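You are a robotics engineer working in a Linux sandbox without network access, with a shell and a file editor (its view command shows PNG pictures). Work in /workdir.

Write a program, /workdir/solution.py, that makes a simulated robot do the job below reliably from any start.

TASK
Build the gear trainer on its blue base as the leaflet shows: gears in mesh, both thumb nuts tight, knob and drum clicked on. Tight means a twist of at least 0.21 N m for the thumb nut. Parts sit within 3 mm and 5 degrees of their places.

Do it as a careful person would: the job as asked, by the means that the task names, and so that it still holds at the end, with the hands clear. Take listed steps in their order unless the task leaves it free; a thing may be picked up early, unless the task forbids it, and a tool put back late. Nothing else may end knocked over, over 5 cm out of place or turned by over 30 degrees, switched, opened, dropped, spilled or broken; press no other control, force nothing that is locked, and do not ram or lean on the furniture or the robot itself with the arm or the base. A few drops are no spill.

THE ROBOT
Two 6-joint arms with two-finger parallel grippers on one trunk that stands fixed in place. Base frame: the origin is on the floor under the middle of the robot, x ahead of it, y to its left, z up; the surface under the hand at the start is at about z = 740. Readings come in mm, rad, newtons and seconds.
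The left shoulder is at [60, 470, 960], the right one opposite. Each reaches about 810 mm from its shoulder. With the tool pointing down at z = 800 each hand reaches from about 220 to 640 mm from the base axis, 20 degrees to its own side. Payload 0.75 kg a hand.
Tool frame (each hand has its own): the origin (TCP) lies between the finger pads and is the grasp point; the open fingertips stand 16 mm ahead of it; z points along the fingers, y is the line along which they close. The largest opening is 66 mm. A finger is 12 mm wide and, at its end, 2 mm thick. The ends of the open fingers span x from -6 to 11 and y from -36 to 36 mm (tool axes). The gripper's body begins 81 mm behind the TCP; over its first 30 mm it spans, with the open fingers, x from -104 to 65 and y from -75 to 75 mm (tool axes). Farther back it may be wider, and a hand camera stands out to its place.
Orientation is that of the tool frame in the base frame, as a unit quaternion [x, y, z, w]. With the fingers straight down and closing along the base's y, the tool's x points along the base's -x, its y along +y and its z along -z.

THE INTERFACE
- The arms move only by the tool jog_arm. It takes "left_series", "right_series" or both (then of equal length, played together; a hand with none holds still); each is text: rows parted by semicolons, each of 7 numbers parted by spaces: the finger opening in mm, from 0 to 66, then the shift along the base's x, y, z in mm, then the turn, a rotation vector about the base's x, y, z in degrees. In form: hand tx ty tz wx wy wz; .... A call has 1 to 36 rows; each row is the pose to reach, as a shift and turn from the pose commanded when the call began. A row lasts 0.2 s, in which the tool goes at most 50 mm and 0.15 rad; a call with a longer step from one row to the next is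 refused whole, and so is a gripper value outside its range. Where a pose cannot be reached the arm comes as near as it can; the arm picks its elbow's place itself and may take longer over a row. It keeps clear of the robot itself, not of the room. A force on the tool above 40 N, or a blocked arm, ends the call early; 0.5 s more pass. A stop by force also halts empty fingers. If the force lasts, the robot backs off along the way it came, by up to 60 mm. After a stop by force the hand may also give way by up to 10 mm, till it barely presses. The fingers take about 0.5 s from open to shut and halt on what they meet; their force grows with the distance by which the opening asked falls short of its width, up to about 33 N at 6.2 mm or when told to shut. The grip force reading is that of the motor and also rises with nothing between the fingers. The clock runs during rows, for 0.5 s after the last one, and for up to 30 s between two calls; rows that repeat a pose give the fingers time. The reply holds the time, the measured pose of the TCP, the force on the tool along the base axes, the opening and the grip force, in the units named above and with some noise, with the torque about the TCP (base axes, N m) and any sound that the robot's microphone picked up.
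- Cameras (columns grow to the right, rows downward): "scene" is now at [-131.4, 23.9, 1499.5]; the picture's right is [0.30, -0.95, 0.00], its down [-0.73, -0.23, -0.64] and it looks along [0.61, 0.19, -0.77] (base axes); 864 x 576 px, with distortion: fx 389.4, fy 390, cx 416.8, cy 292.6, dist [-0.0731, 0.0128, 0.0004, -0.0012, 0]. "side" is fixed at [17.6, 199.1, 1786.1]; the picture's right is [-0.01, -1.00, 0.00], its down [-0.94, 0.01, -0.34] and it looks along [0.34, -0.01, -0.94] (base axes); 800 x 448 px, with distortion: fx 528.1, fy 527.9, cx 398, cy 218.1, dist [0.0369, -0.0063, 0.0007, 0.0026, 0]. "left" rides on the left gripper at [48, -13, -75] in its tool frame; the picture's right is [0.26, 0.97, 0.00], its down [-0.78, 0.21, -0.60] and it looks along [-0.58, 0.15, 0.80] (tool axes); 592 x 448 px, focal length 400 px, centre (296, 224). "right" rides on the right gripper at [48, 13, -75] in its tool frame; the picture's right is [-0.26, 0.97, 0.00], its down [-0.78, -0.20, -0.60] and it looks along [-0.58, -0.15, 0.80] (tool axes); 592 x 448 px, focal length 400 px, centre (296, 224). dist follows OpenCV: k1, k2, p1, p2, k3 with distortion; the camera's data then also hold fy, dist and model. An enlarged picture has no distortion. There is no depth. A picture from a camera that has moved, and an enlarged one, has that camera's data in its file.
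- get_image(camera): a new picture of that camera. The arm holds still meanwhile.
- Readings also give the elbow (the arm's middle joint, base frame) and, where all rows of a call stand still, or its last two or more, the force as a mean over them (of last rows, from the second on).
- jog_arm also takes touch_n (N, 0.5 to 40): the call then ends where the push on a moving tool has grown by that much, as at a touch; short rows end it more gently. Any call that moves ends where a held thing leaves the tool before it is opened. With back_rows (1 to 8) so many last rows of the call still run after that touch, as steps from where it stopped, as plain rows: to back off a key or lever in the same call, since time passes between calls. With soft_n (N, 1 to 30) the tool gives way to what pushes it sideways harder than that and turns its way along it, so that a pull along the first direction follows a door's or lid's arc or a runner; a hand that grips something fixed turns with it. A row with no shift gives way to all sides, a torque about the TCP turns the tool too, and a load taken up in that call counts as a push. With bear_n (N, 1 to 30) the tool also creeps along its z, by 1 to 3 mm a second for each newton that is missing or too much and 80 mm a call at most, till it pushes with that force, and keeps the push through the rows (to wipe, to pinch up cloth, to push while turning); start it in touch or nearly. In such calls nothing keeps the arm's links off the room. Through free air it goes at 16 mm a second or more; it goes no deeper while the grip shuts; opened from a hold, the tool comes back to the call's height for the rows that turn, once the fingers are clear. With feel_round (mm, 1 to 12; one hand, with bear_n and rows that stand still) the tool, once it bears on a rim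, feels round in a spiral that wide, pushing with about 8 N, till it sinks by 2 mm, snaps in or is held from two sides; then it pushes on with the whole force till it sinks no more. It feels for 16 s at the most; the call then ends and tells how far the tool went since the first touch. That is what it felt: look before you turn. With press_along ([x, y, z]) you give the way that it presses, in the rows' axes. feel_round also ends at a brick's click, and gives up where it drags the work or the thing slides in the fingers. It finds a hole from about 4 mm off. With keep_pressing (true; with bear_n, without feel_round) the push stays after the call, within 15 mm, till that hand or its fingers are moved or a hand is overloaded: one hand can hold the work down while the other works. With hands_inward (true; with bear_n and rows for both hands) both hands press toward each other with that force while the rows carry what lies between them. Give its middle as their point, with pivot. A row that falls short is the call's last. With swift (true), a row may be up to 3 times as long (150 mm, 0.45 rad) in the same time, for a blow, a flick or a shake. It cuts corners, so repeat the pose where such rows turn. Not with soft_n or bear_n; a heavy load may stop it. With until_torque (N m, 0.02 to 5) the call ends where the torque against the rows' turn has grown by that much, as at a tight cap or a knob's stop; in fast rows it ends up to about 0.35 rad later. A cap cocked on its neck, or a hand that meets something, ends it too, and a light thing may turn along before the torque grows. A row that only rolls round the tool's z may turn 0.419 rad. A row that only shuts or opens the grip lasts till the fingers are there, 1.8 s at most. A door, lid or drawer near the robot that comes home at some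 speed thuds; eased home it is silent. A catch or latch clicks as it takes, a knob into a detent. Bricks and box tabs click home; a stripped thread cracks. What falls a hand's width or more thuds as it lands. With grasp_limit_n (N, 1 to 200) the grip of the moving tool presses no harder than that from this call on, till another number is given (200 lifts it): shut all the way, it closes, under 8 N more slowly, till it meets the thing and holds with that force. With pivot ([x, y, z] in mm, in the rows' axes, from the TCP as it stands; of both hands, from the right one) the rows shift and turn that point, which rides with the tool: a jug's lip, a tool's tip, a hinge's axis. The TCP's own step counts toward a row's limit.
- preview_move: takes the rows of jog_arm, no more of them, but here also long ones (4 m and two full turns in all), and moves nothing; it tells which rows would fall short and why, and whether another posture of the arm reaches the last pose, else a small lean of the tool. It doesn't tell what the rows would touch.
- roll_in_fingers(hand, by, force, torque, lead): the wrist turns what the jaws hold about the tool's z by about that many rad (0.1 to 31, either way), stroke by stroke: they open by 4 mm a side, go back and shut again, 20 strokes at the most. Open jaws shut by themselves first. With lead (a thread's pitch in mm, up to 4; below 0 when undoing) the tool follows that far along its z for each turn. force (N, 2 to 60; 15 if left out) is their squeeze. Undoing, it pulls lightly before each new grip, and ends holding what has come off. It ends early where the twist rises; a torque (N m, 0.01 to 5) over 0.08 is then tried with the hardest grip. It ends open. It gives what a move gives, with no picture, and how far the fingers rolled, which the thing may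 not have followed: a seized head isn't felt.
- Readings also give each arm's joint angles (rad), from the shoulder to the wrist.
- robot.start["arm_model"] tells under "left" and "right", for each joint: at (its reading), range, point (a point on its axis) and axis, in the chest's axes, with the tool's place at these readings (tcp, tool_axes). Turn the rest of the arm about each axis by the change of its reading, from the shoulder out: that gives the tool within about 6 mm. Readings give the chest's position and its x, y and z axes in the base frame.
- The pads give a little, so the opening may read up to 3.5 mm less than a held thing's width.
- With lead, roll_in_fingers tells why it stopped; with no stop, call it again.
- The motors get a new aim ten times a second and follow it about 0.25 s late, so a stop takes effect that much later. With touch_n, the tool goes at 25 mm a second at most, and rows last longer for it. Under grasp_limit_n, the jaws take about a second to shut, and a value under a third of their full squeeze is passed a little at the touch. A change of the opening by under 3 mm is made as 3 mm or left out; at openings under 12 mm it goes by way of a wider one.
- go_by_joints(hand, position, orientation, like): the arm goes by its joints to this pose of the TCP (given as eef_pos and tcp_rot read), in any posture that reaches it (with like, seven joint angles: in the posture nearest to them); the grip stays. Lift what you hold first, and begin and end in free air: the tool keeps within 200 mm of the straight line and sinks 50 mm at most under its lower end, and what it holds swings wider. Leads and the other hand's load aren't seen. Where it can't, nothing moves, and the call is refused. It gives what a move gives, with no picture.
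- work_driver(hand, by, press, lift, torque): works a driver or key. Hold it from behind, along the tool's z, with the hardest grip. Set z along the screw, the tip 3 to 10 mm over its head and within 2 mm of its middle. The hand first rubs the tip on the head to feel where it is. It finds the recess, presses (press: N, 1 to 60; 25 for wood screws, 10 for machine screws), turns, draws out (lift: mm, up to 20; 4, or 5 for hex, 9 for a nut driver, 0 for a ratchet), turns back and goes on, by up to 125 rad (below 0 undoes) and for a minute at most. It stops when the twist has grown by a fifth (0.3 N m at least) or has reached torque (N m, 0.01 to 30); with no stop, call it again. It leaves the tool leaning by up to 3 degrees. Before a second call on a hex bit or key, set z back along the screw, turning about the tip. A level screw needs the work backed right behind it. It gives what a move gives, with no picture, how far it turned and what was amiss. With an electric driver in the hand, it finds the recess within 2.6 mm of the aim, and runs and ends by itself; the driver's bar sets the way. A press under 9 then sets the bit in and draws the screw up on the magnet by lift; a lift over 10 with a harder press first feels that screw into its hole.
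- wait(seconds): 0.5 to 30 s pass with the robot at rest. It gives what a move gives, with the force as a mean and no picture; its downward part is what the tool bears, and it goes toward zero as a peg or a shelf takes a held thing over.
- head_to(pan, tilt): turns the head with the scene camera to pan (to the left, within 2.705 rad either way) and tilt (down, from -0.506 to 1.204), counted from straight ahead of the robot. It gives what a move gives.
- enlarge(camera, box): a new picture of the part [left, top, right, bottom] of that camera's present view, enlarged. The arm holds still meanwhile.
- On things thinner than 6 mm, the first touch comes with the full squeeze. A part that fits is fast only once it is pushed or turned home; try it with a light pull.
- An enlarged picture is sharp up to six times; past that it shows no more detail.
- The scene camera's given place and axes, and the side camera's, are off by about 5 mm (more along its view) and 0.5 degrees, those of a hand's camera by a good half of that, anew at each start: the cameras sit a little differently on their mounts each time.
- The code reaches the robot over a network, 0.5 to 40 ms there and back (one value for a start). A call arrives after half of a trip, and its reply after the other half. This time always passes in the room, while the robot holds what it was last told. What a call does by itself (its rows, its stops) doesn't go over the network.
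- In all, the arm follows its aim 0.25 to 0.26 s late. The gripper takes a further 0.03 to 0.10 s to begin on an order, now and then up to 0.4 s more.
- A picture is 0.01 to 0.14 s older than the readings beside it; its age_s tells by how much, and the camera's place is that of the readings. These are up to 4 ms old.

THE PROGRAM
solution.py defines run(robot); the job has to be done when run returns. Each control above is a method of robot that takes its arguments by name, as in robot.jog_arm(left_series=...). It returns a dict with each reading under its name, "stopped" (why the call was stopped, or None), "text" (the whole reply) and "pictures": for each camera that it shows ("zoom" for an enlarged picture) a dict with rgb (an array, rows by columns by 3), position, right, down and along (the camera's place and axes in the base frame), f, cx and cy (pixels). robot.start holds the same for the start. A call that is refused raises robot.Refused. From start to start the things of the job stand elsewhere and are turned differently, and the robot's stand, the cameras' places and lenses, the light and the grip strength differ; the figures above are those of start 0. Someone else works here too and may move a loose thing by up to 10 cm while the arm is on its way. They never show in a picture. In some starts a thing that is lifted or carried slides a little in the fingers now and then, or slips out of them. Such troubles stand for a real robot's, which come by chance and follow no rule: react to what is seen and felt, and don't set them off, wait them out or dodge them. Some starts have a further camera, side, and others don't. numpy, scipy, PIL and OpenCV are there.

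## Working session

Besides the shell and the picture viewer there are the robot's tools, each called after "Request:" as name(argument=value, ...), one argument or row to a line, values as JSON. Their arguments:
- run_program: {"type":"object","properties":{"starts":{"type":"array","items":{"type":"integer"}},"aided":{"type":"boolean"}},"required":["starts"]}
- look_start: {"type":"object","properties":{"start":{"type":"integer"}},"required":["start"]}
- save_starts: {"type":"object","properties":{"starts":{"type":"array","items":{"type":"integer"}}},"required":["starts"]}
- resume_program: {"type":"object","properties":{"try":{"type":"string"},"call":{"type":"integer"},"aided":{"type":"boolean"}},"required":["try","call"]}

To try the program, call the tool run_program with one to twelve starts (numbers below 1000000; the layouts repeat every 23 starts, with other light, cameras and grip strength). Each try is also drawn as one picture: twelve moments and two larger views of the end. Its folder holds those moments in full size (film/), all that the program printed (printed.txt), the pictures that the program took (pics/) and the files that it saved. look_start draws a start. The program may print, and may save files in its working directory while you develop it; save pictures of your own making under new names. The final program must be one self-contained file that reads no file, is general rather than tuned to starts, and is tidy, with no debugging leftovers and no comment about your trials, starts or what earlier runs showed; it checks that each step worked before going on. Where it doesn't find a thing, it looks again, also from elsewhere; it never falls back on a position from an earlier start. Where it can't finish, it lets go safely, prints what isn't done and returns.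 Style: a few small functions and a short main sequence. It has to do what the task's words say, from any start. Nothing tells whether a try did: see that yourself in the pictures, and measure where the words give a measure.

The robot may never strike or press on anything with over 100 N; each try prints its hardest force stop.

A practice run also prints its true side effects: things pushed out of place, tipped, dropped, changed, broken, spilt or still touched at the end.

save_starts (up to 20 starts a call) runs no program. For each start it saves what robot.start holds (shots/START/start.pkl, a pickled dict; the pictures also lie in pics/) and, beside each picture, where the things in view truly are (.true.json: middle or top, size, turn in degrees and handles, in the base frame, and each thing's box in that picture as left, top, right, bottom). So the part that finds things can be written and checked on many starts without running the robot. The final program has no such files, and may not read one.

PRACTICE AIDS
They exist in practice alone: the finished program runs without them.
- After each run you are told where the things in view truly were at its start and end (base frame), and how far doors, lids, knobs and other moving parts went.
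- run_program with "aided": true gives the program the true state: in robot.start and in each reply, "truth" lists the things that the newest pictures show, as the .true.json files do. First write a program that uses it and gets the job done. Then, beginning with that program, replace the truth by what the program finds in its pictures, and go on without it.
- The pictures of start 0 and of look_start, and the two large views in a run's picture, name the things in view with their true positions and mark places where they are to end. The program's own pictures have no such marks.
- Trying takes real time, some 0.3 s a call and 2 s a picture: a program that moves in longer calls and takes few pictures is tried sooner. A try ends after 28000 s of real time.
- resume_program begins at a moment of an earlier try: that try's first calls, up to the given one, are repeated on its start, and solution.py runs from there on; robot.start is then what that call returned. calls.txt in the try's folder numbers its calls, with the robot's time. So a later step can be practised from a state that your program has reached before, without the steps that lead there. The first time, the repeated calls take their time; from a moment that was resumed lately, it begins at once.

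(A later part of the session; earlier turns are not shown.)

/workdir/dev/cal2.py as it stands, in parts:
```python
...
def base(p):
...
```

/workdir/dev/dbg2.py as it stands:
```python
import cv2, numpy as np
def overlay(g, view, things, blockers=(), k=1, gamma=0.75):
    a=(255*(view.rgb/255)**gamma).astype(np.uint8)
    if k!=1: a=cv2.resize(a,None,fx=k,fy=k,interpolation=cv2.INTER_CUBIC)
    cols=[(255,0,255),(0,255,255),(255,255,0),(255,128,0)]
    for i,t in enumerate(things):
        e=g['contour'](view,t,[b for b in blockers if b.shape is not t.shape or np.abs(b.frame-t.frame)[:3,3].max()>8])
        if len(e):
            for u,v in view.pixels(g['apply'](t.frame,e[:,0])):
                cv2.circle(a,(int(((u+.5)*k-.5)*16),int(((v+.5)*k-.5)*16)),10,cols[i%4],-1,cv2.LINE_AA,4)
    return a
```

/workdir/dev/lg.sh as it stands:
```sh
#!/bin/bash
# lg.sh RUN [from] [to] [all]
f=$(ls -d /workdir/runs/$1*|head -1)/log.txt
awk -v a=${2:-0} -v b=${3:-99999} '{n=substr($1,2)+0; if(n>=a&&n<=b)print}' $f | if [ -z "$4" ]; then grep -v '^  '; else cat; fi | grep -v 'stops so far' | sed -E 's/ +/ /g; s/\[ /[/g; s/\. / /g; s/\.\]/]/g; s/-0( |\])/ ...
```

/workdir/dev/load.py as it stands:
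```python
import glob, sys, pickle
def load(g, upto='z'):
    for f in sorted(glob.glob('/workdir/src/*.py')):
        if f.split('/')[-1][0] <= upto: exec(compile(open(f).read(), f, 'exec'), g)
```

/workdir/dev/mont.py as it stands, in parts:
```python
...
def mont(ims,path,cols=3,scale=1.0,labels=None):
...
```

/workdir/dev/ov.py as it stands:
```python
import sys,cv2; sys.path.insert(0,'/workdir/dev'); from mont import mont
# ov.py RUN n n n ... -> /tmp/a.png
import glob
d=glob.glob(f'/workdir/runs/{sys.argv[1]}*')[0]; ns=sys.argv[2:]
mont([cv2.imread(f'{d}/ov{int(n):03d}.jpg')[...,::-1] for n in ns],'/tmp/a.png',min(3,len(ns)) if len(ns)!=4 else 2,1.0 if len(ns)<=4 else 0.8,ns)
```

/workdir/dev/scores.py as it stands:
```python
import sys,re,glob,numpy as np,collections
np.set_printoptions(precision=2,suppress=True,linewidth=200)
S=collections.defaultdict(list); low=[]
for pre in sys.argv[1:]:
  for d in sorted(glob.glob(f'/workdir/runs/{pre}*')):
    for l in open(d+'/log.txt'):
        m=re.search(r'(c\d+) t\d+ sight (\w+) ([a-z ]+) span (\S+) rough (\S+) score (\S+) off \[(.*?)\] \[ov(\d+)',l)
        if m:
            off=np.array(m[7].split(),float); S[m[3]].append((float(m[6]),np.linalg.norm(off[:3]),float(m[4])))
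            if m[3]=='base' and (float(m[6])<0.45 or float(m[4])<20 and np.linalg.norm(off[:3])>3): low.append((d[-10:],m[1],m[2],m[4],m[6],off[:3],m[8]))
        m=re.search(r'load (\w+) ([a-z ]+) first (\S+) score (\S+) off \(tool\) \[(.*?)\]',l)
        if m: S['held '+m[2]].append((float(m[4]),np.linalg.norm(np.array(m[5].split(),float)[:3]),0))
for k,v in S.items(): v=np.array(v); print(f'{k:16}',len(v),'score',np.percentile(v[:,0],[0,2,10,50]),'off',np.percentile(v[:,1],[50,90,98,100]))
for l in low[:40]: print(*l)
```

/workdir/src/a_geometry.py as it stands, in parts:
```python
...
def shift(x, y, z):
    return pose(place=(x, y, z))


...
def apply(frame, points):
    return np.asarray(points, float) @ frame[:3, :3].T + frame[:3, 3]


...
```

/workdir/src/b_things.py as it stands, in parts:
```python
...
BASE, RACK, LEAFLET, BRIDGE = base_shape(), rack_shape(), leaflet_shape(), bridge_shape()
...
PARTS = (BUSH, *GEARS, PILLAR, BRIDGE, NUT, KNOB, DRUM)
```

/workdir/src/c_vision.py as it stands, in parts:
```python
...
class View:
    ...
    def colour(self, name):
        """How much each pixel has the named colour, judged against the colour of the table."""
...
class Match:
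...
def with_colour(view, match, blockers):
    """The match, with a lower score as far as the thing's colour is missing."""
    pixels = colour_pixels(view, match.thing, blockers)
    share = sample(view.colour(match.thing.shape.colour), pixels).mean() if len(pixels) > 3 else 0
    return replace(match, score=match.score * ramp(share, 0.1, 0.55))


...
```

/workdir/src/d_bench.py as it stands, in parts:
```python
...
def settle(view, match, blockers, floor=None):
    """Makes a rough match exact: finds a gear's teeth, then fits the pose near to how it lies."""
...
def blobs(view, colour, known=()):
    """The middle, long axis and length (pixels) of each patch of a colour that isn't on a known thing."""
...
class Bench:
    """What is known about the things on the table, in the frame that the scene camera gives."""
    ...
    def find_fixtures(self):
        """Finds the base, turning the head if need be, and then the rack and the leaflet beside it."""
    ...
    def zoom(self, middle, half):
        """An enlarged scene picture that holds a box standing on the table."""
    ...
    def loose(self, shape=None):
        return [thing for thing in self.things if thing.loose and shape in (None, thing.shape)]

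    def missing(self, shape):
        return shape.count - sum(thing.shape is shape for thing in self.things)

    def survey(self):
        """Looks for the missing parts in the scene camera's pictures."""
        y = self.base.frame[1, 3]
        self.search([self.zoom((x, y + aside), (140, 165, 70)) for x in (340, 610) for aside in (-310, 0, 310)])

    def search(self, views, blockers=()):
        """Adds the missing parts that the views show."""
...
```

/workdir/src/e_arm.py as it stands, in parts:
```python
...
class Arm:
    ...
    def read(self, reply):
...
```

View /tmp/a.png

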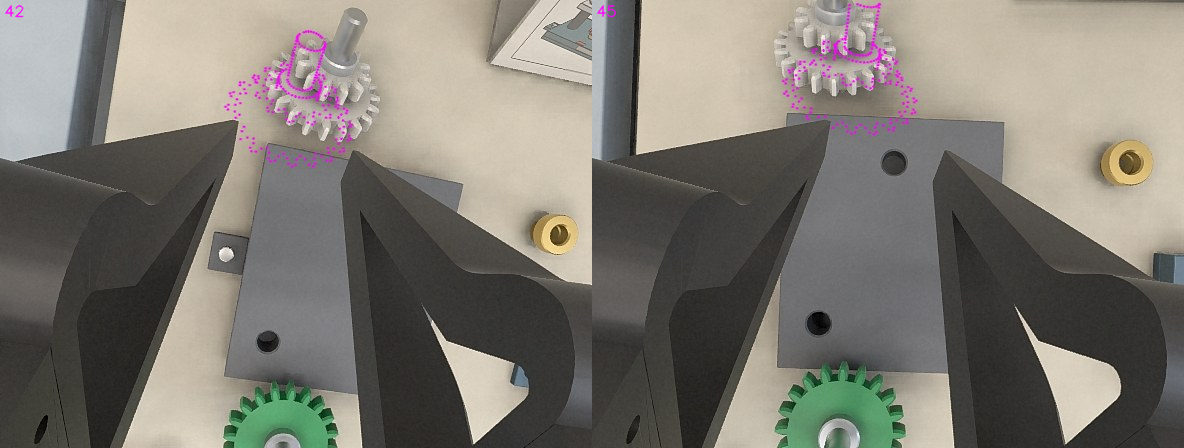

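```bash
cd /workdir && dev/lg.sh 023_start11 0 60 | grep -v "sink" | cut -c1-230 | head -40; dev/lg.sh 023_start11 118 152 all | grep move | cut -c1-150
```

```text
c15 t25 mount left 0.90 [-1.5 -1.9 4 ]
c15 t25 sight left base span 83.16 rough 0.24 score 0.32 off [1.6 0.8 19.1 1.6 0.1 0.2] [ov001 n15]
c15 t25 sight left base span 2.48 rough 0.27 score 0.32 off [-0.1 0.1 0.2 0.1 0.1 0.1] [ov002 n15]
c18 t31 sight left base span 4.47 rough 0.16 score 0.26 off [0.6 0 0.5 0 -0.1 0 ] [ov003 n18]
c21 t40 sight left base span 4.43 rough 0.15 score 0.11 off [4 0.5 0.1 -0.1 -0.4 0.4] [ov004 n21]
c24 t47 sight left base span 4.56 rough 0.18 score 0.24 off [-0.7 -1 0.2 -0.3 0.1 -0.1] [ov005 n24]
c26 t52 sight left base span 4.61 rough 0.31 score 0.33 off [4.2 1 0.7 -0.1 -0.4 0.6] [ov006 n26]
c26 t52 sight left base span 2.35 rough 0.31 score 0.34 off [0.1 0.1 0 0 0 0 ] [ov007 n26]
c26 t52 calibrated left [1.4 0.1 0.7 0 -2.1 1.2] [9 13.7 -19.4 -0.8 -0.2 -0.2] sd [0.4 0.6 0.6 0.3 0.8 0.5 3.6 2.6 6 0.4 0.5 0.4 0.1 0.1 0.1]
c31 t67 mount right 0.88 [0.2 -0.7 -0.9]
c31 t67 sight right base span 80.88 rough 0.37 score 0.82 off [19.2 -4.2 -0.4 1.1 -1 0.3] [ov008 n31]
c31 t67 sight right base span 1.19 rough 0.61 score 0.82 off [0 -0.1 0.1 0 0 0 ] [ov009 n31]
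c34 t74 sight right base span 4.15 rough 0.35 score 0.79 off [-0.7 0.2 0.3 0 0.1 -0.2] [ov010 n34]
c34 t74 sight right base span 1.27 rough 0.35 score 0.79 off [0 0 0.1 0 0 0 ] [ov011 n34]
c37 t82 sight right base span 3.38 rough 0.37 score 0.81 off [0.4 -0.7 0.3 -0.1 -0.1 0 ] [ov012 n37]
c37 t82 sight right base span 1.16 rough 0.37 score 0.81 off [0 0 0 0 0 0] [ov013 n37]
c37 t82 calibrated right [0.4 0.4 0 -0.3 1 0.6] [-12 7.9 4.1 -0.1 0.3 -0.2] sd [0.5 0.6 0.7 0.1 0.9 0.5 2.7 3.6 5.9 0.4 0.4 0.4 0.1 0.1 0.1]
c37 t82 CHECKPOINT 0 cpu 11.74
c37 t82 LEG bush 0 [339.3 -113 750.9] tilt 0.05 right 0.00 last lean -0.05 slack 18
c40 t96 sight right bush span 20 rough 0.77 score 0.61 off [0.6 1.7 0.1 0 0 0 ] [ov014 n40]
c42 t99 sight right bush span 6.99 rough 0.74 score 0.69 off [-0.5 -0.2 0.2 0 0 0 ] [ov015 n42]
c45 t103 gripped bush gap 24.80 force 33.10 in tool [2.8 -0.4 25.5] planned [3.4 0 26.5]
c45 t103 turn 10.20 clash 0.01
c47 t108 sight right base span 3.30 rough 0.61 score 0.72 off [-0.4 0 0.1 0 0 0 ] [ov016 n47]
c47 t108 load right bush first 0.19 score 0.64 off (tool) [-0.1 -0.1 -1.7 -0.2 0.2 0 ] [ov017 n47]
c49 t110 sight right base span 1.70 rough 0.61 score 0.78 off [-0.2 0.2 -0.2 0 0 0 ] [ov018 n49]
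c49 t110 load right bush first 0.67 score 0.67 off (tool) [0 0 0 0 0 0] [ov019 n49]
c60 t127 sight right base span 2.18 rough 0.62 score 0.70 off [0.2 -0.1 0 0 0 0 ] [ov020 n60]
c60 t127 sight right bush span 12.76 rough 0.73 score 0.79 off [0.1 -0.1 0.5 0.1 -0.1 0 ] [ov021 n60]
c60 t127 DONE bush 0.17 0.49 0.17
c60 t127 CHECKPOINT 1 cpu 19.37
c60 t127 LEG bush 48.00 [389.8 -60.4 750.9] tilt 0.10 right 0.00 last lean -0.10 slack 18
 c119 t243 move right free miss [-0.4 -0.8 2.4 -0.2 -0.3 0.1] q [1.5 6.3 2.4 2.6 -3.5 1.4] hd [-1 -1 1 1 1 -1] F [6.9 -1.4 0.4] gap 34.20 
 c122 t254 move left free miss [0.5 -0.5 2.6 0 -0.2 0 ] q [-0.4 1.9 4.7 -0.1 -3.7 2 ] hd [1 1 1 -1 -1 1] F [0.4 -1.7 3.9] gap 29.90 
 c126 t279 move left free miss [-0.9 0.6 0.6 0 -0.4 -0.6] q [4.2 7.6 -3.8 -1.1 2.9 14.5] hd [-1 -1 1 1 1 1] F [7.8 1.7 2.2] gap 29.90 
 c128 t286 move right free miss [-0.1 3 -1.8 0.3 0.3 0 ] q [-2.1 -8.2 8 -8.6 -0.8 0.8] hd [1 1 1 1 -1 -1] F [1 0.9 3.8] gap 65.90 
 c131 t294 move right free miss [0.4 -2.9 1.2 0 -0.1 -0.2] q [10.8 -0.6 4.9 0.9 -1.2 7.4] hd [1 -1 1 -1 1 -1] F [7 -1.5 0.4] gap 65.90 
 c139 t305 move right free miss [0.1 1.6 0 -0.2 0 0.1] q [-3.6 -5 8.8 3.3 -5.3 -2.5] hd [1 1 1 1 -1 -1] F [0.5 1 4 ] gap 65.90 
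 c141 t308 move right free miss [0.6 -0.7 0.3 0 0 -0.1] q [2 0.2 0.8 0.7 -1.3 0.9] hd [1 -1 1 -1 1 1] F [9.4 6.7 0.5] gap 65.90 
 c143 t316 move right free miss [-1.3 -1.5 -3.7 0.1 0.5 -0.1] q [2.9 4 -18.5 -7.6 9.1 1.4] hd [-1 1 1 1 -1 1] F [2.9 2.3 3.4] gap 65.90 
 c146 t326 move right free miss [-0.3 1.2 3.3 -0.3 -0.5 0.2] q [-6.6 10.6 1.8 2.9 -3.1 -4.1] hd [-1 -1 1 1 1 -1] F [6.2 -1.2 0.1] gap 65.90 
 c148 t333 move left free miss [-0.3 0.6 0.4 0.1 0.3 0.5] q [1.1 -1.2 4 -2.6 -8.1 -8 ] hd [1 1 1 1 -1 -1] F [1.7 -0.7 4.2] gap 65.90 
 c151 t353 move left free miss [2 0.8 -1.7 0.1 -0.5 0 ] q [1.4 -3.9 -2.5 14.8 8.6 -9.7] hd [-1 1 1 -1 -1 1] F [0.4 -2.1 4.6] gap 29.90 
```

```bash
cd /workdir && python dev/ov.py 023_start11 1 3 6 8
```

```text
(no output)
```

View /tmp/a.png

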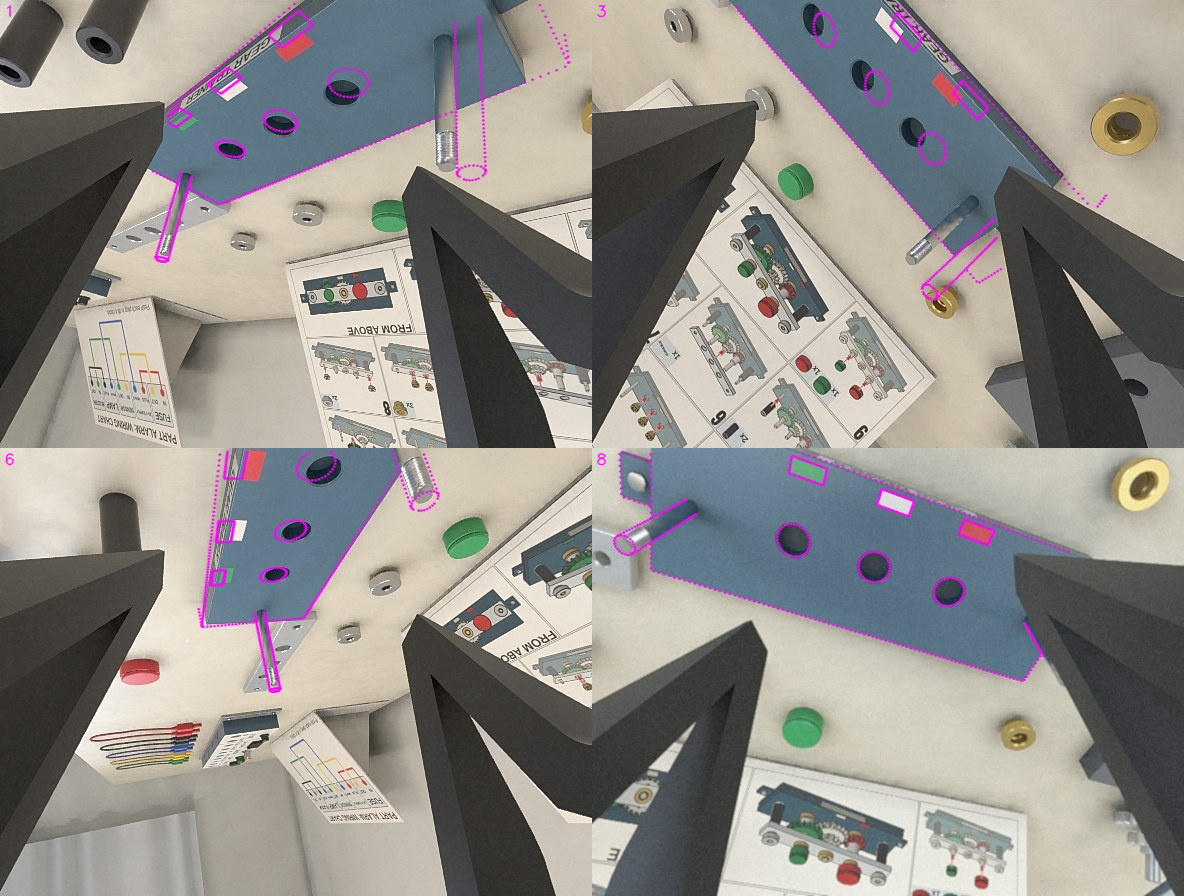

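```bash
cd /workdir && dev/lg.sh 023_start27 0 620 | grep -E "LEG|TROUBLE|DONE|NOT HOME|gripped|TEXT|WAIT|calibrated" | cut -c1-170 | sed -n '1,2p;12,80p'
```

```text
c21 t53 calibrated left [-0.1 0 0.5 3.7 2.2 2.6] [13.7 18.2 5.6 0.1 0.2 -0.5] sd [0.3 0.5 0.6 0.2 0.5 0.4 3 2 4.3 0.4 0.4 0.4 0.1 0.1 0.1]
c32 t84 calibrated right [0.2 0 0 0 -0.6 0.7] [-7.2 6.9 0.5 0 0.2 0.1] sd [0.5 0.6 0.7 0.1 0.9 0.5 3.3 3.7 6 0.4 0.4 0.4 0.1 0.1 0.1]
c95 t193 LEG white gear 0 [607.2 185.1 766.3] tilt 35.82 left 8.19 last lean 19.18 slack 18
c106 t223 gripped white gear gap 18.90 force 33.70 in tool [-44.8 -0.1 44.1] planned [-45.4 0 46.1]
c107 t224 TROUBLE the fingers missed the white gear
c121 t253 LEG white gear 0 [606 185 766.5] tilt 35.95 left 8.32 last lean 20.29 slack 18
c133 t286 gripped white gear gap 10.90 force 32.40 in tool [-47.1 -0.3 47.9] planned [-45.4 0 46.1]
c151 t334 TEXT stopped in row 7 (left hand): the force on the tool passed its limit at 40 N
c151 t334 TROUBLE the left arm was stopped on its way: stopped in row 7 (left hand): the force on the tool passed its limit at 40 N
c152 t336 TEXT stopped in row 7 (left hand): the force on the tool passed its limit at 40 N
c152 t336 TROUBLE the left arm was stopped on its way: stopped in row 7 (left hand): the force on the tool passed its limit at 40 N
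c162 t352 LEG white gear 0 [305 204 767.4] tilt 36.00 left 5.14 last lean 9.00 slack 18
c169 t364 gripped white gear gap 11.20 force 32.60 in tool [-39.1 -0.4 54.1] planned [-38.8 0 53.9]
c188 t400 DONE white gear 0.24 0.61 0.35
c188 t400 LEG red gear 48.00 [527.9 30 760.9] tilt 101.92 right 9.57 last lean -43.01 slack 18
c198 t429 gripped red gear gap 18.90 force 32.80 in tool [-33.9 0 32.5] planned [-32.5 0 32.7]
c215 t458 DONE red gear 0.68 0.32 0.22
c215 t458 LEG green gear -48.00 [441.6 240.3 768.9] tilt 52.82 left 15.47 [380.7 24 744.7] lean 2.18 slack 18
c228 t488 gripped green gear gap 11.20 force 33.20 in tool [-54.5 0.2 53.9] planned [-56 0 53.6]
c238 t503 LEG green gear -48.00 [350 24 768.7] tilt 52.00 right 2.36 last lean -17.00 slack 18
c248 t527 gripped green gear gap 11.20 force 32.90 in tool [-38.1 0.5 70.8] planned [-38.7 0 70.8]
c262 t554 DONE green gear 0.16 -1.57 0.39
c262 t554 LEG pillar 104.00 [535.3 -526.1 761.4] tilt 0.08 right 0.24 last lean -10.08 slack 18
c270 t570 gripped pillar gap 18.60 force 33.00 in tool [9.1 0.3 41.9] planned [9.2 0 41.4]
c290 t601 DONE pillar 0.55 0.46 0.28
c290 t601 LEG pillar -104.00 [357.3 -159.6 761.5] tilt 0.13 right 0.00 last lean -0.13 slack 18
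c297 t614 gripped pillar gap 18.60 force 32.70 in tool [3.9 -0.4 41.1] planned [3.4 0 41.2]
c313 t638 DONE pillar 0.25 -0.00 0.15
c313 t638 LEG bridge 0 [235.6 -47.5 749.9] tilt 0.95 right 24.56 [485 -426 740] lean 0.95 slack 18
c321 t654 gripped bridge gap 35.50 force 32.50 in tool [79.7 0.4 18.3] planned [79.4 0 18.2]
c331 t672 LEG bridge 0 [485 -426 750] tilt 0.00 right 0.11 last lean 0.00 slack 18
c338 t683 gripped bridge gap 35.50 force 33.10 in tool [4.5 0.3 19.2] planned [3.4 0 18.2]
c373 t739 TROUBLE the right hand can't get to its place
c374 t742 TEXT stopped in row 14 (right hand): the arm was blocked
c374 t742 TROUBLE the bridge slipped out of the fingers
c408 t810 TROUBLE no bridge is to be found
c430 t850 LEG bridge 0 [482.4 -59.1 768 ] tilt 0.04 right 41.05 [575 -426 740] lean -19.96 slack 18
c435 t868 TROUBLE the bridge isn't where it was
c437 t872 DONE bridge 0.29 1.25 0.43
c437 t872 LEG bush 0 [528.9 -42.6 750.9] tilt 0.23 right 2.31 last lean -15.09 slack 18
c446 t887 gripped bush gap 24.60 force 32.80 in tool [8.7 0.5 27.2] planned [8.3 0 26.9]
c460 t907 DONE bush 0.47 0.96 0.26
c460 t907 LEG bush 48.00 [369.2 129.6 750.9] tilt 0.16 right 3.54 last lean 30.16 slack 18
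c469 t927 gripped bush gap 25.00 force 33.20 in tool [-5.2 -0.5 24.7] planned [-5.7 0 25.7]
c528 t1053 TROUBLE the bush doesn't go in
c538 t1069 LEG bush 48.00 [260 -336 750.9] tilt 0.00 right 0.52 last lean 10.00 slack 18
c545 t1081 gripped bush gap 25.00 force 32.80 in tool [0.5 -0.1 27 ] planned [0.1 0 27 ]
c600 t1186 TROUBLE the bush doesn't go in
c609 t1201 LEG bush 48.00 [305 -21 750.9] tilt 0.00 right 0.01 last lean -0.00 slack 18
c616 t1213 gripped bush gap 24.30 force 32.50 in tool [2.6 0 25.1] planned [3.4 0 26.5]
```

```bash
cd /workdir && dev/lg.sh 023_start27 338 437 | grep -v "look round" | cut -c1-150 | head -64
```

```text
c338 t683 gripped bridge gap 35.50 force 33.10 in tool [4.5 0.3 19.2] planned [3.4 0 18.2]
c338 t683 turn 0.08 clash 0.00
c341 t691 sight right base span 2.49 rough 0.75 score 0.84 off [0 0.1 0 0 0 0 ] [ov111 n341]
c341 t691 load right bridge first 0.41 score 0.46 off (tool) [-1 -0.1 0 0.1 -0.7 -0.2] [ov112 n341]
c343 t692 sight right base span 1.67 rough 0.75 score 0.83 off [0 0 0 0 0 0] [ov113 n343]
c343 t692 load right bridge first 0.59 score 0.59 off (tool) [0 0 0 0 0.1 0 ] [ov114 n343]
c352 t704 sink aim 19.80 at [-1.8 6.4 21.8 0.5 -0.3 0.4] F [3 4.2 13.9]
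c353 t706 sink aim 8.80 at [-0.2 7.8 21.6 0.9 -0.8 0.7] F [-1 1.7 25.4]
c355 t712 sink aim 8.80 at [1.2 10.6 21.2 1.2 -1.3 0.9] F [3.3 5.3 23.2]
c357 t719 sink aim 8.80 at [0.1 8.9 20.8 1 -0.9 1.2] F [2.9 4.2 24.5]
c358 t721 turn 0.07 clash 0.00
c360 t723 sight right base span 2.39 rough 0.53 score 0.63 off [-0.2 -0.2 0 0 0 0 ] [ov115 n360]
c360 t723 load right bridge first 0.16 score 0.46 off (tool) [-2 0 -1.1 0.3 18.5 2.4] [ov116 n360]
c360 t723 turn 0.68 clash 0.00
c362 t726 sight right base span 2.49 rough 0.77 score 0.79 off [0 0.2 0.1 0 0 0 ] [ov117 n362]
c362 t726 load right bridge first 0.26 score 0.48 off (tool) [-1.2 0 1 0.4 2.3 -0.9] [ov118 n362]
c364 t728 sight right base span 2.04 rough 0.76 score 0.75 off [0 0 0 0 0 0] [ov119 n364]
c364 t728 load right bridge first 0.60 score 0.60 off (tool) [0 0 0 0 0.1 0 ] [ov120 n364]
c373 t739 TROUBLE the right hand can't get to its place
c373 t739 CHECKPOINT 8 cpu 83.13
c373 t739 turn 0.78 clash 0.00
c374 t742 TEXT stopped in row 14 (right hand): the arm was blocked
c374 t742 TROUBLE the bridge slipped out of the fingers
c374 t742 CHECKPOINT 8 cpu 83.34
c376 t746 sight right base span 2.71 rough 0.17 score 0.71 off [0 0 -0.2 0 0 0 ] [ov121 n376]
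c376 t746 sight right bridge span 12.78 rough 0.17 score 0.33 off [-0.2 0 -6.5 -0.2 0.2 -0.1] [ov122 n376]
c408 t810 TROUBLE no bridge is to be found
c408 t810 CHECKPOINT 8 cpu 88.98
c411 t817 sight right base span 2.65 rough 0.18 score 0.71 off [0.1 -0.1 -0.2 0 0 0 ] [ov123 n411]
c411 t817 sight right bridge span 12.78 rough 0.19 score 0.32 off [-0.1 -0.2 0.3 -0.1 0 -0.1] [ov124 n411]
c430 t850 LEG bridge 0 [482.4 -59.1 768 ] tilt 0.04 right 41.05 [575 -426 740] lean -19.96 slack 18
c435 t868 sight right bridge span 20 rough 0.05 score 0.07 off [-3.7 -0.3 0 0 0 9.5] [ov125 n435]
c435 t868 TROUBLE the bridge isn't where it was
c435 t868 CHECKPOINT 8 cpu 95.19
c437 t872 sight right base span 2.65 rough 0.19 score 0.72 off [0 0.2 0 0 0 0 ] [ov126 n437]
c437 t872 sight right bridge span 12.78 rough 0.20 score 0.34 off [-0.2 -0.3 -2.8 -0.3 0.3 -0.1] [ov127 n437]
c437 t872 DONE bridge 0.29 1.25 0.43
c437 t872 CHECKPOINT 9 cpu 95.51
c437 t872 LEG bush 0 [528.9 -42.6 750.9] tilt 0.23 right 2.31 last lean -15.09 slack 18
```

```bash
cd /workdir && dev/lg.sh 023_start27 343 375 all | grep move | cut -c1-150; python dev/ov.py 023_start27 114 116 120 122
```

```text
 c344 t694 move right free miss [0.9 0.4 3.7 0.1 -0.2 -0.1] q [0.3 4.5 4.9 0.6 -5.1 -0.9] hd [1 1 1 -1 -1 1] F [-0.6 -1.5 7.4] gap 35.50 
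 c345 t695 move right free miss [1 0.6 3.7 0.1 -0.3 -0.1] q [-0.6 3.8 6 2.7 -5.5 -2.6] hd [1 1 1 -1 -1 1] F [3.6 2.5 11 ] gap 35.50 
 c346 t696 move right free miss [1.1 0.7 3.6 0.1 -0.3 -0.1] q [-0.7 3.3 6.9 2.7 -5.9 -2.7] hd [-1 1 1 1 -1 -1] F [2.8 0.8 10.7] gap 35.50 
 c347 t697 move right free miss [1.2 0.9 3.7 0.2 -0.4 -0.1] q [-0.7 5.4 3.2 2.4 -0.2 -2.6] hd [-1 1 1 1 -1 -1] F [5.1 4 12.5] gap 35.50 
 c348 t698 move right free miss [1.3 1.1 3.7 0.1 -0.5 -0.1] q [-1.7 4.8 4.3 4.5 -0.6 -4.3] hd [-1 1 1 1 -1 -1] F [1 -0.4 11.6] gap 35.50 
 c349 t700 move right free miss [1.2 1.1 3.6 0.2 -0.4 -0.1] q [-1 4.8 3.9 2.4 -0.4 -3 ] hd [-1 1 1 1 -1 -1] F [2.9 2.9 15 ] gap 35.50 
 c350 t701 move right free miss [1.4 1.1 3.6 0.4 -0.6 -0.1] q [-0.6 7 -0.2 2.1 5.5 -2.5] hd [-1 1 1 1 -1 -1] F [5.7 5.4 15.4] gap 35.50 
 c351 t702 move right free miss [0.9 1 3.6 0.4 -0.4 -0.2] q [-0.4 7.1 -0.3 0.1 3.4 -4.4] hd [-1 1 1 1 1 -1] F [3.5 4.3 15 ] gap 35.50 
 c352 t704 move right [0 0 0] miss [-1.9 6.2 2 0.5 -0.3 0.4] q [-9.9 0.7 6.1 -4.2 3.1 -1 ] hd [-1 1 1 1 -1 -1] F [3 4.2 13.9] gap 35.50 
 c353 t706 move right [0 0 0] miss [-0.6 7.5 12.9 0.9 -0.8 0.7] q [-10.6 18.4 12.2 -3 -8.6 3.6] hd [-1 1 1 -1 -1 -1] F [-1 1.7 25.4] gap 35.50 
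 c354 t710 move right [0 0 0] miss [0.3 2.5 4.6 0.5 -0.4 0.2] q [-2.5 7.1 3.3 -2 -0.3 1.3] hd [1 1 -1 -1 1 -1] F [-6.6 -6.1 14.3] gap 35.50 
 c355 t712 move right [0 0 0] miss [0.7 10.2 12.5 1.2 -1.3 0.9] q [-13.4 13.9 19.1 -1.4 -2.8 2.9] hd [-1 1 1 -1 -1 -1] F [3.3 5.3 23.2] gap 35.50 
 c356 t717 move right [0 0 0] miss [-2 7.1 4.8 0.7 -0.4 0.9] q [-11.3 5.6 7 -4.5 1.3 6.2] hd [1 1 -1 -1 1 -1] F [2.9 4.9 15.7] gap 35.50 
 c357 t719 move right [0 0 0] miss [-0.3 8.6 12.1 1 -0.9 1.2] q [-11.8 15.4 15 -3.2 -6.3 10.9] hd [-1 1 1 -1 -1 1] F [2.9 4.2 24.5] gap 35.50 
 c358 t721 move right free miss [-6.7 8.9 -8.9 0.1 0.5 -0.9] q [-18.8 -18.3 2 -7.6 10.1 -31.8] hd [-1 -1 -1 -1 1 1] F [3.6 9.5 -11.4] gap 35.50 
 c359 t723 move right free miss [-8.1 9.1 -8 0.2 0.5 -1.4] q [-20.1 -12.6 -5.2 -9.9 13.5 -40.8] hd [-1 -1 1 -1 -1 -1] F [16.6 21.8 -9.1] gap 35.50 
 c361 t726 move right free miss [1.4 -10.5 -5 -1.1 0.4 1.4] q [16.9 -4.9 -6 9 -14.6 34.2] hd [-1 1 1 1 -1 -1] F [2.7 1.3 1.6] gap 35.50 
 c363 t728 move right free miss [1 -1.2 0.7 -0.6 -0.1 0.1] q [0 -0.9 6.8 13.4 -8.3 -8.7] hd [-1 1 1 1 -1 -1] F [1.7 1.5 0.7] gap 35.50 
 c365 t730 move right free miss [0.3 1 4.1 0.3 -0.3 0 ] q [-0.9 8 -0.1 -1.1 -0.4 -1.2] hd [-1 1 1 1 -1 -1] F [1.8 1 5.8] gap 35.50 
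 c366 t731 move right free miss [0.8 1.4 4.1 0.5 -0.4 -0.1] q [-0.1 7.5 -0.1 -5.8 2.6 2.9] hd [-1 1 1 1 -1 -1] F [0.6 -0.3 8.5] gap 35.50 
 c367 t732 move right free miss [0.7 1.5 4.2 0.6 -0.3 -0.2] q [0.3 7.5 -0.2 -8 2.2 1.5] hd [-1 1 1 -1 1 1] F [4.3 3 9.3] gap 35.50 
 c368 t733 move right free miss [0.5 1.6 4.1 0.5 0 -0.3] q [0.4 5.8 2.9 -7.5 -3 -2.6] hd [-1 1 1 -1 1 1] F [-6.5 -4.3 8.8] gap 35.50 
 c369 t734 move right free miss [0.7 1.6 4.1 0.5 0 -0.3] q [0.7 5.3 3.8 -7.5 -3.4 -2.5] hd [-1 1 1 -1 -1 -1] F [-5.7 -3.8 12.3] gap 35.50 
 c370 t735 move right free miss [1.1 1.7 4.1 0.5 -0.2 0 ] q [0.5 5 4.3 -6.6 -2 2.8] hd [1 1 1 -1 -1 -1] F [-3.8 -2.3 13.3] gap 35.50 
 c371 t736 move right free miss [1 3.5 3.5 0.6 -0.5 0.1] q [-3.1 3.4 4.5 -6.6 4.4 3.3] hd [1 1 1 -1 -1 1] F [-2.9 -2 12.3] gap 35.50 
 c372 t738 move right free miss [-0.6 4.6 0.8 0.3 -0.1 -0.2] q [-7.8 -2.2 5.7 -2.7 3.9 -8.6] hd [-1 1 1 -1 1 1] F [-1.6 2.2 9.3] gap 35.50 
 c373 t739 move right free miss [-1.7 4.7 0.8 0.4 0.1 -0.6] q [-8.8 0.7 0.1 -5.2 7.3 -15.8] hd [-1 -1 1 -1 1 -1] F [14.4 13.1 -2.2] gap 35.50 
 c375 t746 move right free miss [-13.1 12.2 7.2 0.5 -0.2 2.2] q [-35.2 19.7 -8.1 -3.9 -2.7 4.1] hd [-1 -1 1 -1 1 1] F [11 10.2 -1.7] gap 65.90 
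```

View /tmp/a.png

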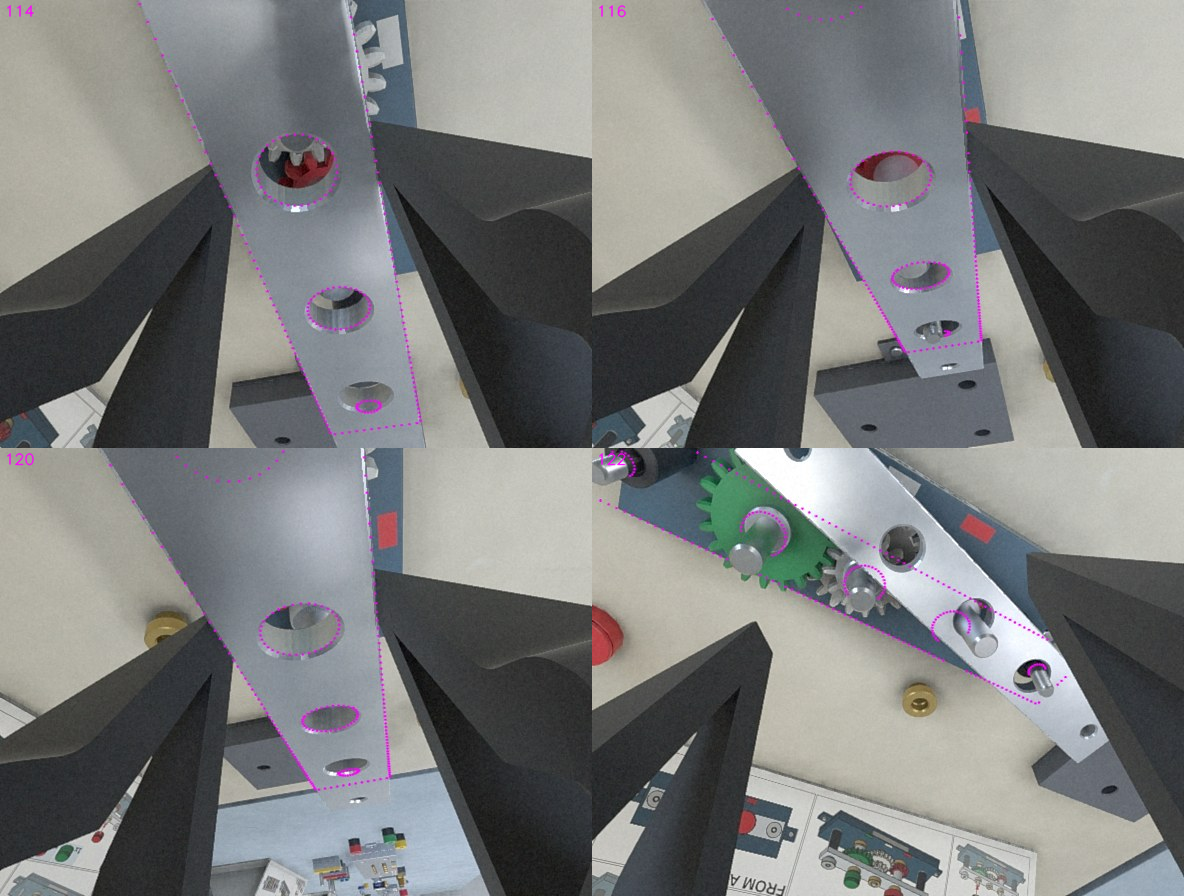

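```bash
cd /workdir && dev/lg.sh 023_start27 313 338 | cut -c1-150; python dev/scores.py 021 023 | head -40
```

```text
c313 t638 sight right base span 2.50 rough 0.44 score 0.62 off [-0.1 0 0 0 0 0 ] [ov099 n313]
c313 t638 sight right pillar span 12.77 rough 0.48 score 0.61 off [0.1 0.2 0 -0.1 0 0 ] [ov100 n313]
c313 t638 DONE pillar 0.25 -0.00 0.15
c313 t638 CHECKPOINT 8 cpu 77.25
c313 t638 LEG bridge 0 [235.6 -47.5 749.9] tilt 0.95 right 24.56 [485 -426 740] lean 0.95 slack 18
c315 t645 sight right bridge span 20 rough 0.49 score 0.55 off [-0.1 -0.9 0 0 0 -0.3] [ov101 n315]
c317 t649 sight right bridge span 5 rough 0.48 score 0.45 off [-0.2 -0.1 0 0 0 0.2] [ov102 n317]
c321 t654 gripped bridge gap 35.50 force 32.50 in tool [79.7 0.4 18.3] planned [79.4 0 18.2]
c321 t654 turn 0.00 clash 0.00
c324 t663 sight right base span 4.14 rough -1.00 score 0.00 off [0 0 0 0 0 0] [ov103 n324]
c324 t663 sight right base span 40.67 rough -1.00 score 0.00 off [0 0 0 -3.5 0.9 4.8] [ov104 n324]
c324 t663 load right bridge first 0.29 score 0.34 off (tool) [-1.4 0 0.6 -0.1 0 0.4] [ov105 n324]
c326 t664 sight right base span 4.11 rough -1.00 score 0.00 off [0 0 0 0 0 0] [ov106 n326]
c326 t664 sight right base span 39.92 rough -1.00 score 0.00 off [0 0 0 -3.5 0.9 4.8] [ov107 n326]
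c326 t664 load right bridge first 0.47 score 0.47 off (tool) [0 0 0 0 0 0] [ov108 n326]
c331 t672 LEG bridge 0 [485 -426 750] tilt 0.00 right 0.11 last lean 0.00 slack 18
c333 t676 sight right bridge span 20 rough 0.64 score 0.71 off [-1.2 -0.4 -0.2 0 0 0.7] [ov109 n333]
c335 t679 sight right bridge span 5 rough 0.66 score 0.66 off [0.1 0 -0.2 0 0 -0.1] [ov110 n335]
c338 t683 gripped bridge gap 35.50 force 33.10 in tool [4.5 0.3 19.2] planned [3.4 0 18.2]
c338 t683 turn 0.08 clash 0.00
base             950 score [0.   0.   0.48 0.77] off [ 0.24  0.88 12.71 28.16]
bush             224 score [0.01 0.29 0.48 0.68] off [0.77 2.85 7.   9.56]
held bush        218 score [0.24 0.42 0.54 0.66] off [0.   1.24 2.79 4.44]
white gear       53 score [0.01 0.05 0.07 0.5 ] off [ 0.88  6.02 15.31 19.62]
held white gear  28 score [0.23 0.24 0.31 0.49] off [0.   1.33 3.57 5.37]
red gear         37 score [0.42 0.45 0.48 0.68] off [0.65 2.04 3.02 4.95]
held red gear    26 score [0.41 0.41 0.46 0.64] off [0.   1.28 3.49 4.07]
green gear       35 score [0.51 0.52 0.62 0.7 ] off [0.75 2.88 4.63 6.13]
held green gear  25 score [0.5  0.51 0.54 0.62] off [0.   0.82 2.4  3.74]
pillar           76 score [0.47 0.49 0.55 0.71] off [0.73 2.23 4.   8.07]
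held pillar      63 score [0.5  0.5  0.54 0.63] off [0.   1.19 1.87 4.21]
bridge           38 score [0.07 0.26 0.42 0.62] off [0.76 1.73 4.44 6.5 ]
held bridge      27 score [0.34 0.4  0.47 0.62] off [0.   1.21 1.91 2.28]
thumb nut        117 score [0.02 0.45 0.53 0.6 ] off [0.87 2.74 4.29 4.71]
held thumb nut   51 score [0.39 0.43 0.46 0.55] off [0.   1.94 2.66 3.51]
knob             40 score [0.45 0.6  0.66 0.72] off [0.51 1.32 2.87 4.79]
held knob        22 score [0.48 0.5  0.55 0.64] off [0.05 0.84 0.9  0.9 ]
drum             41 score [0.5  0.54 0.59 0.69] off [0.68 1.47 1.85 2.  ]
held drum        32 score [0.42 0.43 0.52 0.58] off [0.   1.23 1.62 2.13]
021_start1 c328 left 2.15 0.40 [-0.  -0.1  0. ] 115
21_start10 c112 left 7.75 0.00 [ 0. -0.  0.] 039
21_start10 c112 left 44.93 0.00 [0. 0. 0.] 040
21_start10 c114 left 7.51 0.00 [ 0. -0.  0.] 042
21_start10 c114 left 44.45 0.00 [0. 0. 0.] 043
21_start10 c211 right 2.49 0.43 [-0.2  0.  -0.1] 077
21_start10 c211 right 30.93 0.15 [ 0.  12.7 -0.5] 078
21_start10 c234 right 2.55 0.42 [ 0.1 -0.1  0.1] 086
21_start10 c234 right 28.97 0.25 [-0.  -5.9 -0. ] 087
21_start10 c326 left 4.94 0.34 [ 0.3  0.3 -0. ] 118
21_start10 c328 left 9.44 0.00 [ 0. -0.  0.] 121
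21_start10 c328 left 41.19 0.00 [-9.  -7.8  3.4] 122
21_start10 c330 left 9.20 0.00 [ 0. -0.  0.] 124
21_start10 c330 left 40.52 0.00 [-0.  0.  0.] 125
21_start10 c380 right 2.45 0.34 [-0.1  0.  -0. ] 141
21_start10 c380 right 34.20 0.18 [ 0.8 -9.7  1.4] 142
021_start3 c204 right 3.31 0.00 [0. 0. 0.] 073
021_start3 c204 right 33.69 0.00 [3.2 1.  2.1] 074
021_start3 c355 left 35.46 0.15 [26.1 -5.2  9.2] 119
021_start9 c245 left 4.91 0.00 [0. 0. 0.] 081
021_start9 c245 left 44.26 0.00 [ 0. -0. -0.] 082
```

```bash
cd /workdir && python dev/ov.py 023_start27 101 102 105 109; for r in runs/019* runs/021* runs/023*; do echo -n "$(basename $r) "; grep -B1 "DONE bridge" $r/log.txt | head -1 | sed -E 's/.*score ([0-9.]+).*/\1/' | tr '\n' ' '; done
```

```text
019_start0 0.72 019_start1 0.72 019_start2 0.75 019_start4 0.73 019_start5 0.66 019_start7 0.69 021_start1 0.72 021_start10 0.70 021_start3 0.75 021_start6 0.76 021_start8 0.76 021_start9 0.71 023_start11 023_start24 0.76 023_start25 0.70 023_start27 0.34 023_start30 0.70 023_start5 0.70 
```

View /tmp/a.png

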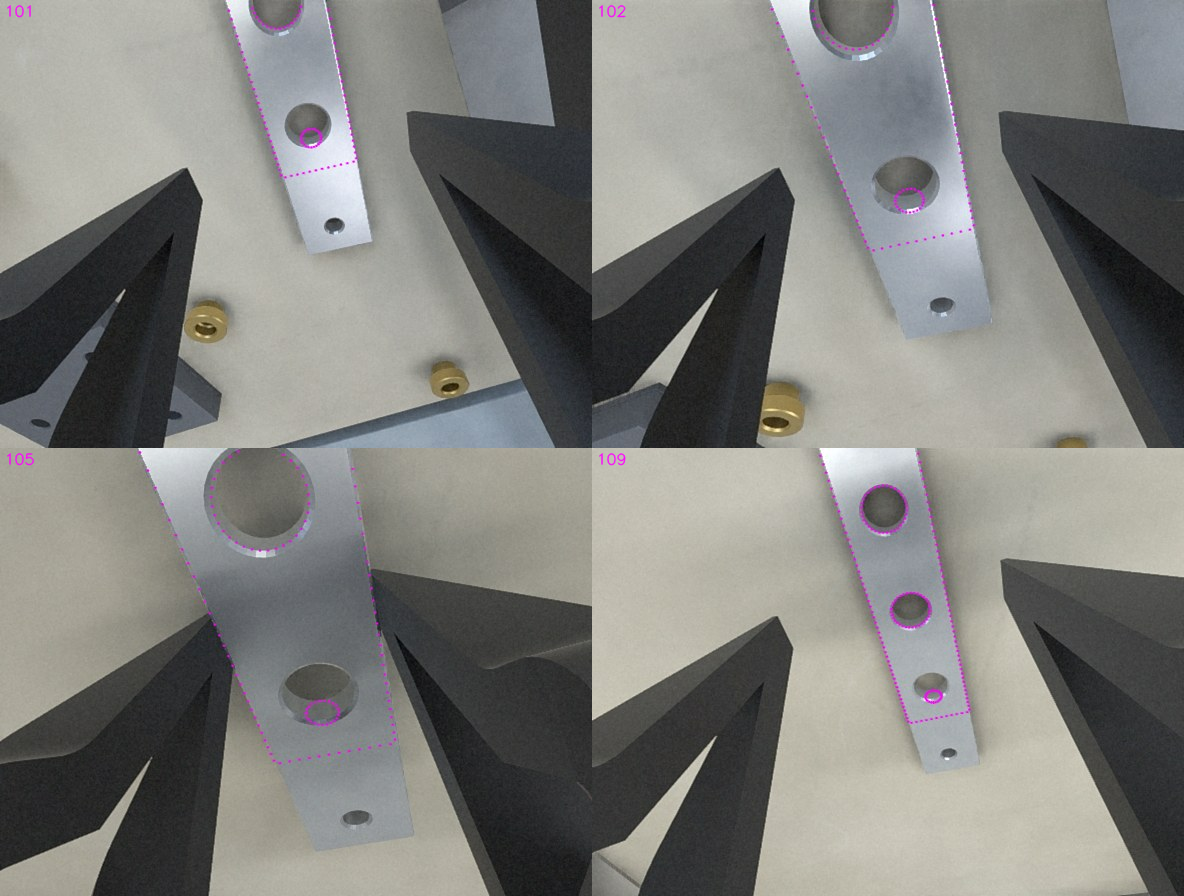

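```bash
cd /workdir && cat > dev/replay.py <<'EOF'
"""Replays the survey of a run from its saved pictures: python dev/replay.py RUNPREFIX..."""
exec(open('/workdir/dev/views.py').read())
import time, os
def pic(path):
    j=json.load(open(path[:-3]+'json')); j=j.get('camera',j) if isinstance(j.get('camera'),dict) else j
    return dict({k:(np.array(v) if isinstance(v,list) else v) for k,v in j.items()},rgb=np.array(Image.open(path).convert('RGB')))
class Replay:
    def __init__(s,run):
        s.files=sorted((p for p in glob.glob(f'{run}/pics/*.png') if '/000_' not in p),key=lambda p:int(p.split('/')[-1].split('_')[0]))
    def get_image(s,camera): return dict(pictures={camera:pic(s.files.pop(0))})
    def enlarge(s,camera,box): return dict(pictures={'zoom':pic(s.files.pop(0))})
def truth(n):
    th={}
    for c in ('scene','side','left','right'):
        try:
            for t in json.load(open(f'/workdir/shots/{n}/pics/000_{c}.true.json'))['things']: th[(t['name'],tuple(t['centre']))]=t
        except FileNotFoundError: pass
    return list(th.values())
def centre(t): c=t.shape.corners; return apply(t.frame,(c.min(0)+c.max(0))/2)
def check(run):
    n=int(run.split('start')[1]); t0=time.time(); b=Bench(Replay(run),[]); b.find_fixtures(); b.survey(); T=truth(n%23); E=[]
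    for t in b.loose():
        c=[u for u in T if t.shape.name in u['name']]; u=min(c,key=lambda u:norm(centre(t)-u['centre'])) if c else dict(centre=centre(t),tilt=0); E.append((t,centre(t)-u['centre'],u['tilt']))
    m=np.median([e[1] for e in E],0)
    print(run[14:],f'{time.time()-t0:.0f}s found',len(E),'missing',[s.name for s in PARTS if b.missing(s)],'offset',m.round(1),'min score',round(min(t.score for t in b.loose()),2),flush=True)
    for t,e,tl in E:
        if norm(e-m)>5 or abs(t.tilt-tl)>5 or t.score<.45: print('    ',t.shape.name,centre(t).round(),(e-m).round(1),round(t.tilt),tl,round(t.score,2))
    return b
if __name__=='__main__' and len(sys.argv)>1:
    for p in sys.argv[1:]:
        for run in sorted(glob.glob(f'/workdir/runs/{p}*')): check(run)
EOF
cat runs/023_start27/pics/005_zoom.json | head -c 600; echo; python dev/replay.py 023
```

```text
{"position": [-127.2, 0.2, 1500.1], "right": [0.002, -1.0, 0.0], "down": [-0.7606, -0.0015, -0.6492], "along": [0.6492, 0.0013, -0.7606], "f": 2103.3, "cx": 99.5, "cy": 205.3, "age_s": 0.021}
023_start11 9s found 16 missing [] offset [-17.8   9.4   0.3] min score 0.44
     bush [369. 196. 749.] [-5.8 -0.4  0.2] 0 0 0.78
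     bush [292. 213. 749.] [-5.7 -2.1  0.2] 0 0 0.72
     white gear [631. 141. 773.] [-4.4  3.8  0.3] 37 36 0.44
023_start24 6s found 16 missing [] offset [2.6 2.5 0.2] min score 0.61
023_start25 15s found 16 missing [] offset [11.2 -6.4  0.2] min score 0.44
     white gear [596. 173. 776.] [ 0.3 -0.4 -0.1] 0 0 0.44
023_start27 21s found 16 missing [] offset [-6.1  8.2  0.4] min score 0.47
     bridge [236. -47. 745.] [-11.4 -46.6  -0.5] 1 0 0.48
023_start30 7s found 16 missing [] offset [8.6 2.  0.4] min score 0.66
023_start5 8s found 16 missing [] offset [-4.5 -6.   0.1] min score 0.68
```

```bash
cd /workdir && cat > /tmp/t.py <<'EOF'
import sys; sys.argv=sys.argv[:1]
exec(open('/workdir/dev/replay.py').read())
run='/workdir/runs/023_start27'
b=Bench(Replay(run),[]); b.find_fixtures()
y=b.base.frame[1,3]
views=[b.zoom((x, y + aside), (140, 165, 70)) for x in (340, 610) for aside in (-310, 0, 310)]
b.search(views)
t=b.loose(BRIDGE)[0]; ims=[]
for v in views[1:3]:
    ims.append(overlay(globals(),v,[t],[]))
    ims.append(np.uint8(np.dstack([v.colour('grey')*255]*3)))
    print([(p.round(),l) for p,a,l in blobs(v,'grey',[x for x in b.things if x is not t and x.shape is not BASE])])
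    for s in (-48,0,48):
        m=settle(v,Match(replace(t,frame=t.frame@shift(0,s,0)),0),[x for x in b.things if x is not t]); print(s,m.score,with_colour(v,m,[]).score,m.thing.heart)
mont(ims,'/tmp/a.png',2,0.7)
EOF
python /tmp/t.py
```

```text
[(array([274., 518.]), 581.4130859375), (array([375., 192.]), 32.0)]
-48 0.331785935935423 0.331785935935423 [225.03 -94.16 749.82]
0 0.4946015470444228 0.4946015470444228 [235.69 -47.47 749.79]
48 0.7050899518704964 0.7050899518704964 [246.41  -0.53 749.68]
[(array([736., 446.]), 275.5348815917969), (array([144., 268.]), 536.0)]
-48 0.29365627017828194 0.0 [224.73 -96.31 749.85]
0 0.5263985398646693 0.5263985398646693 [235.65 -47.19 749.81]
48 0.8036130184091075 0.8036130184091075 [246.36  -0.68 749.74]
```

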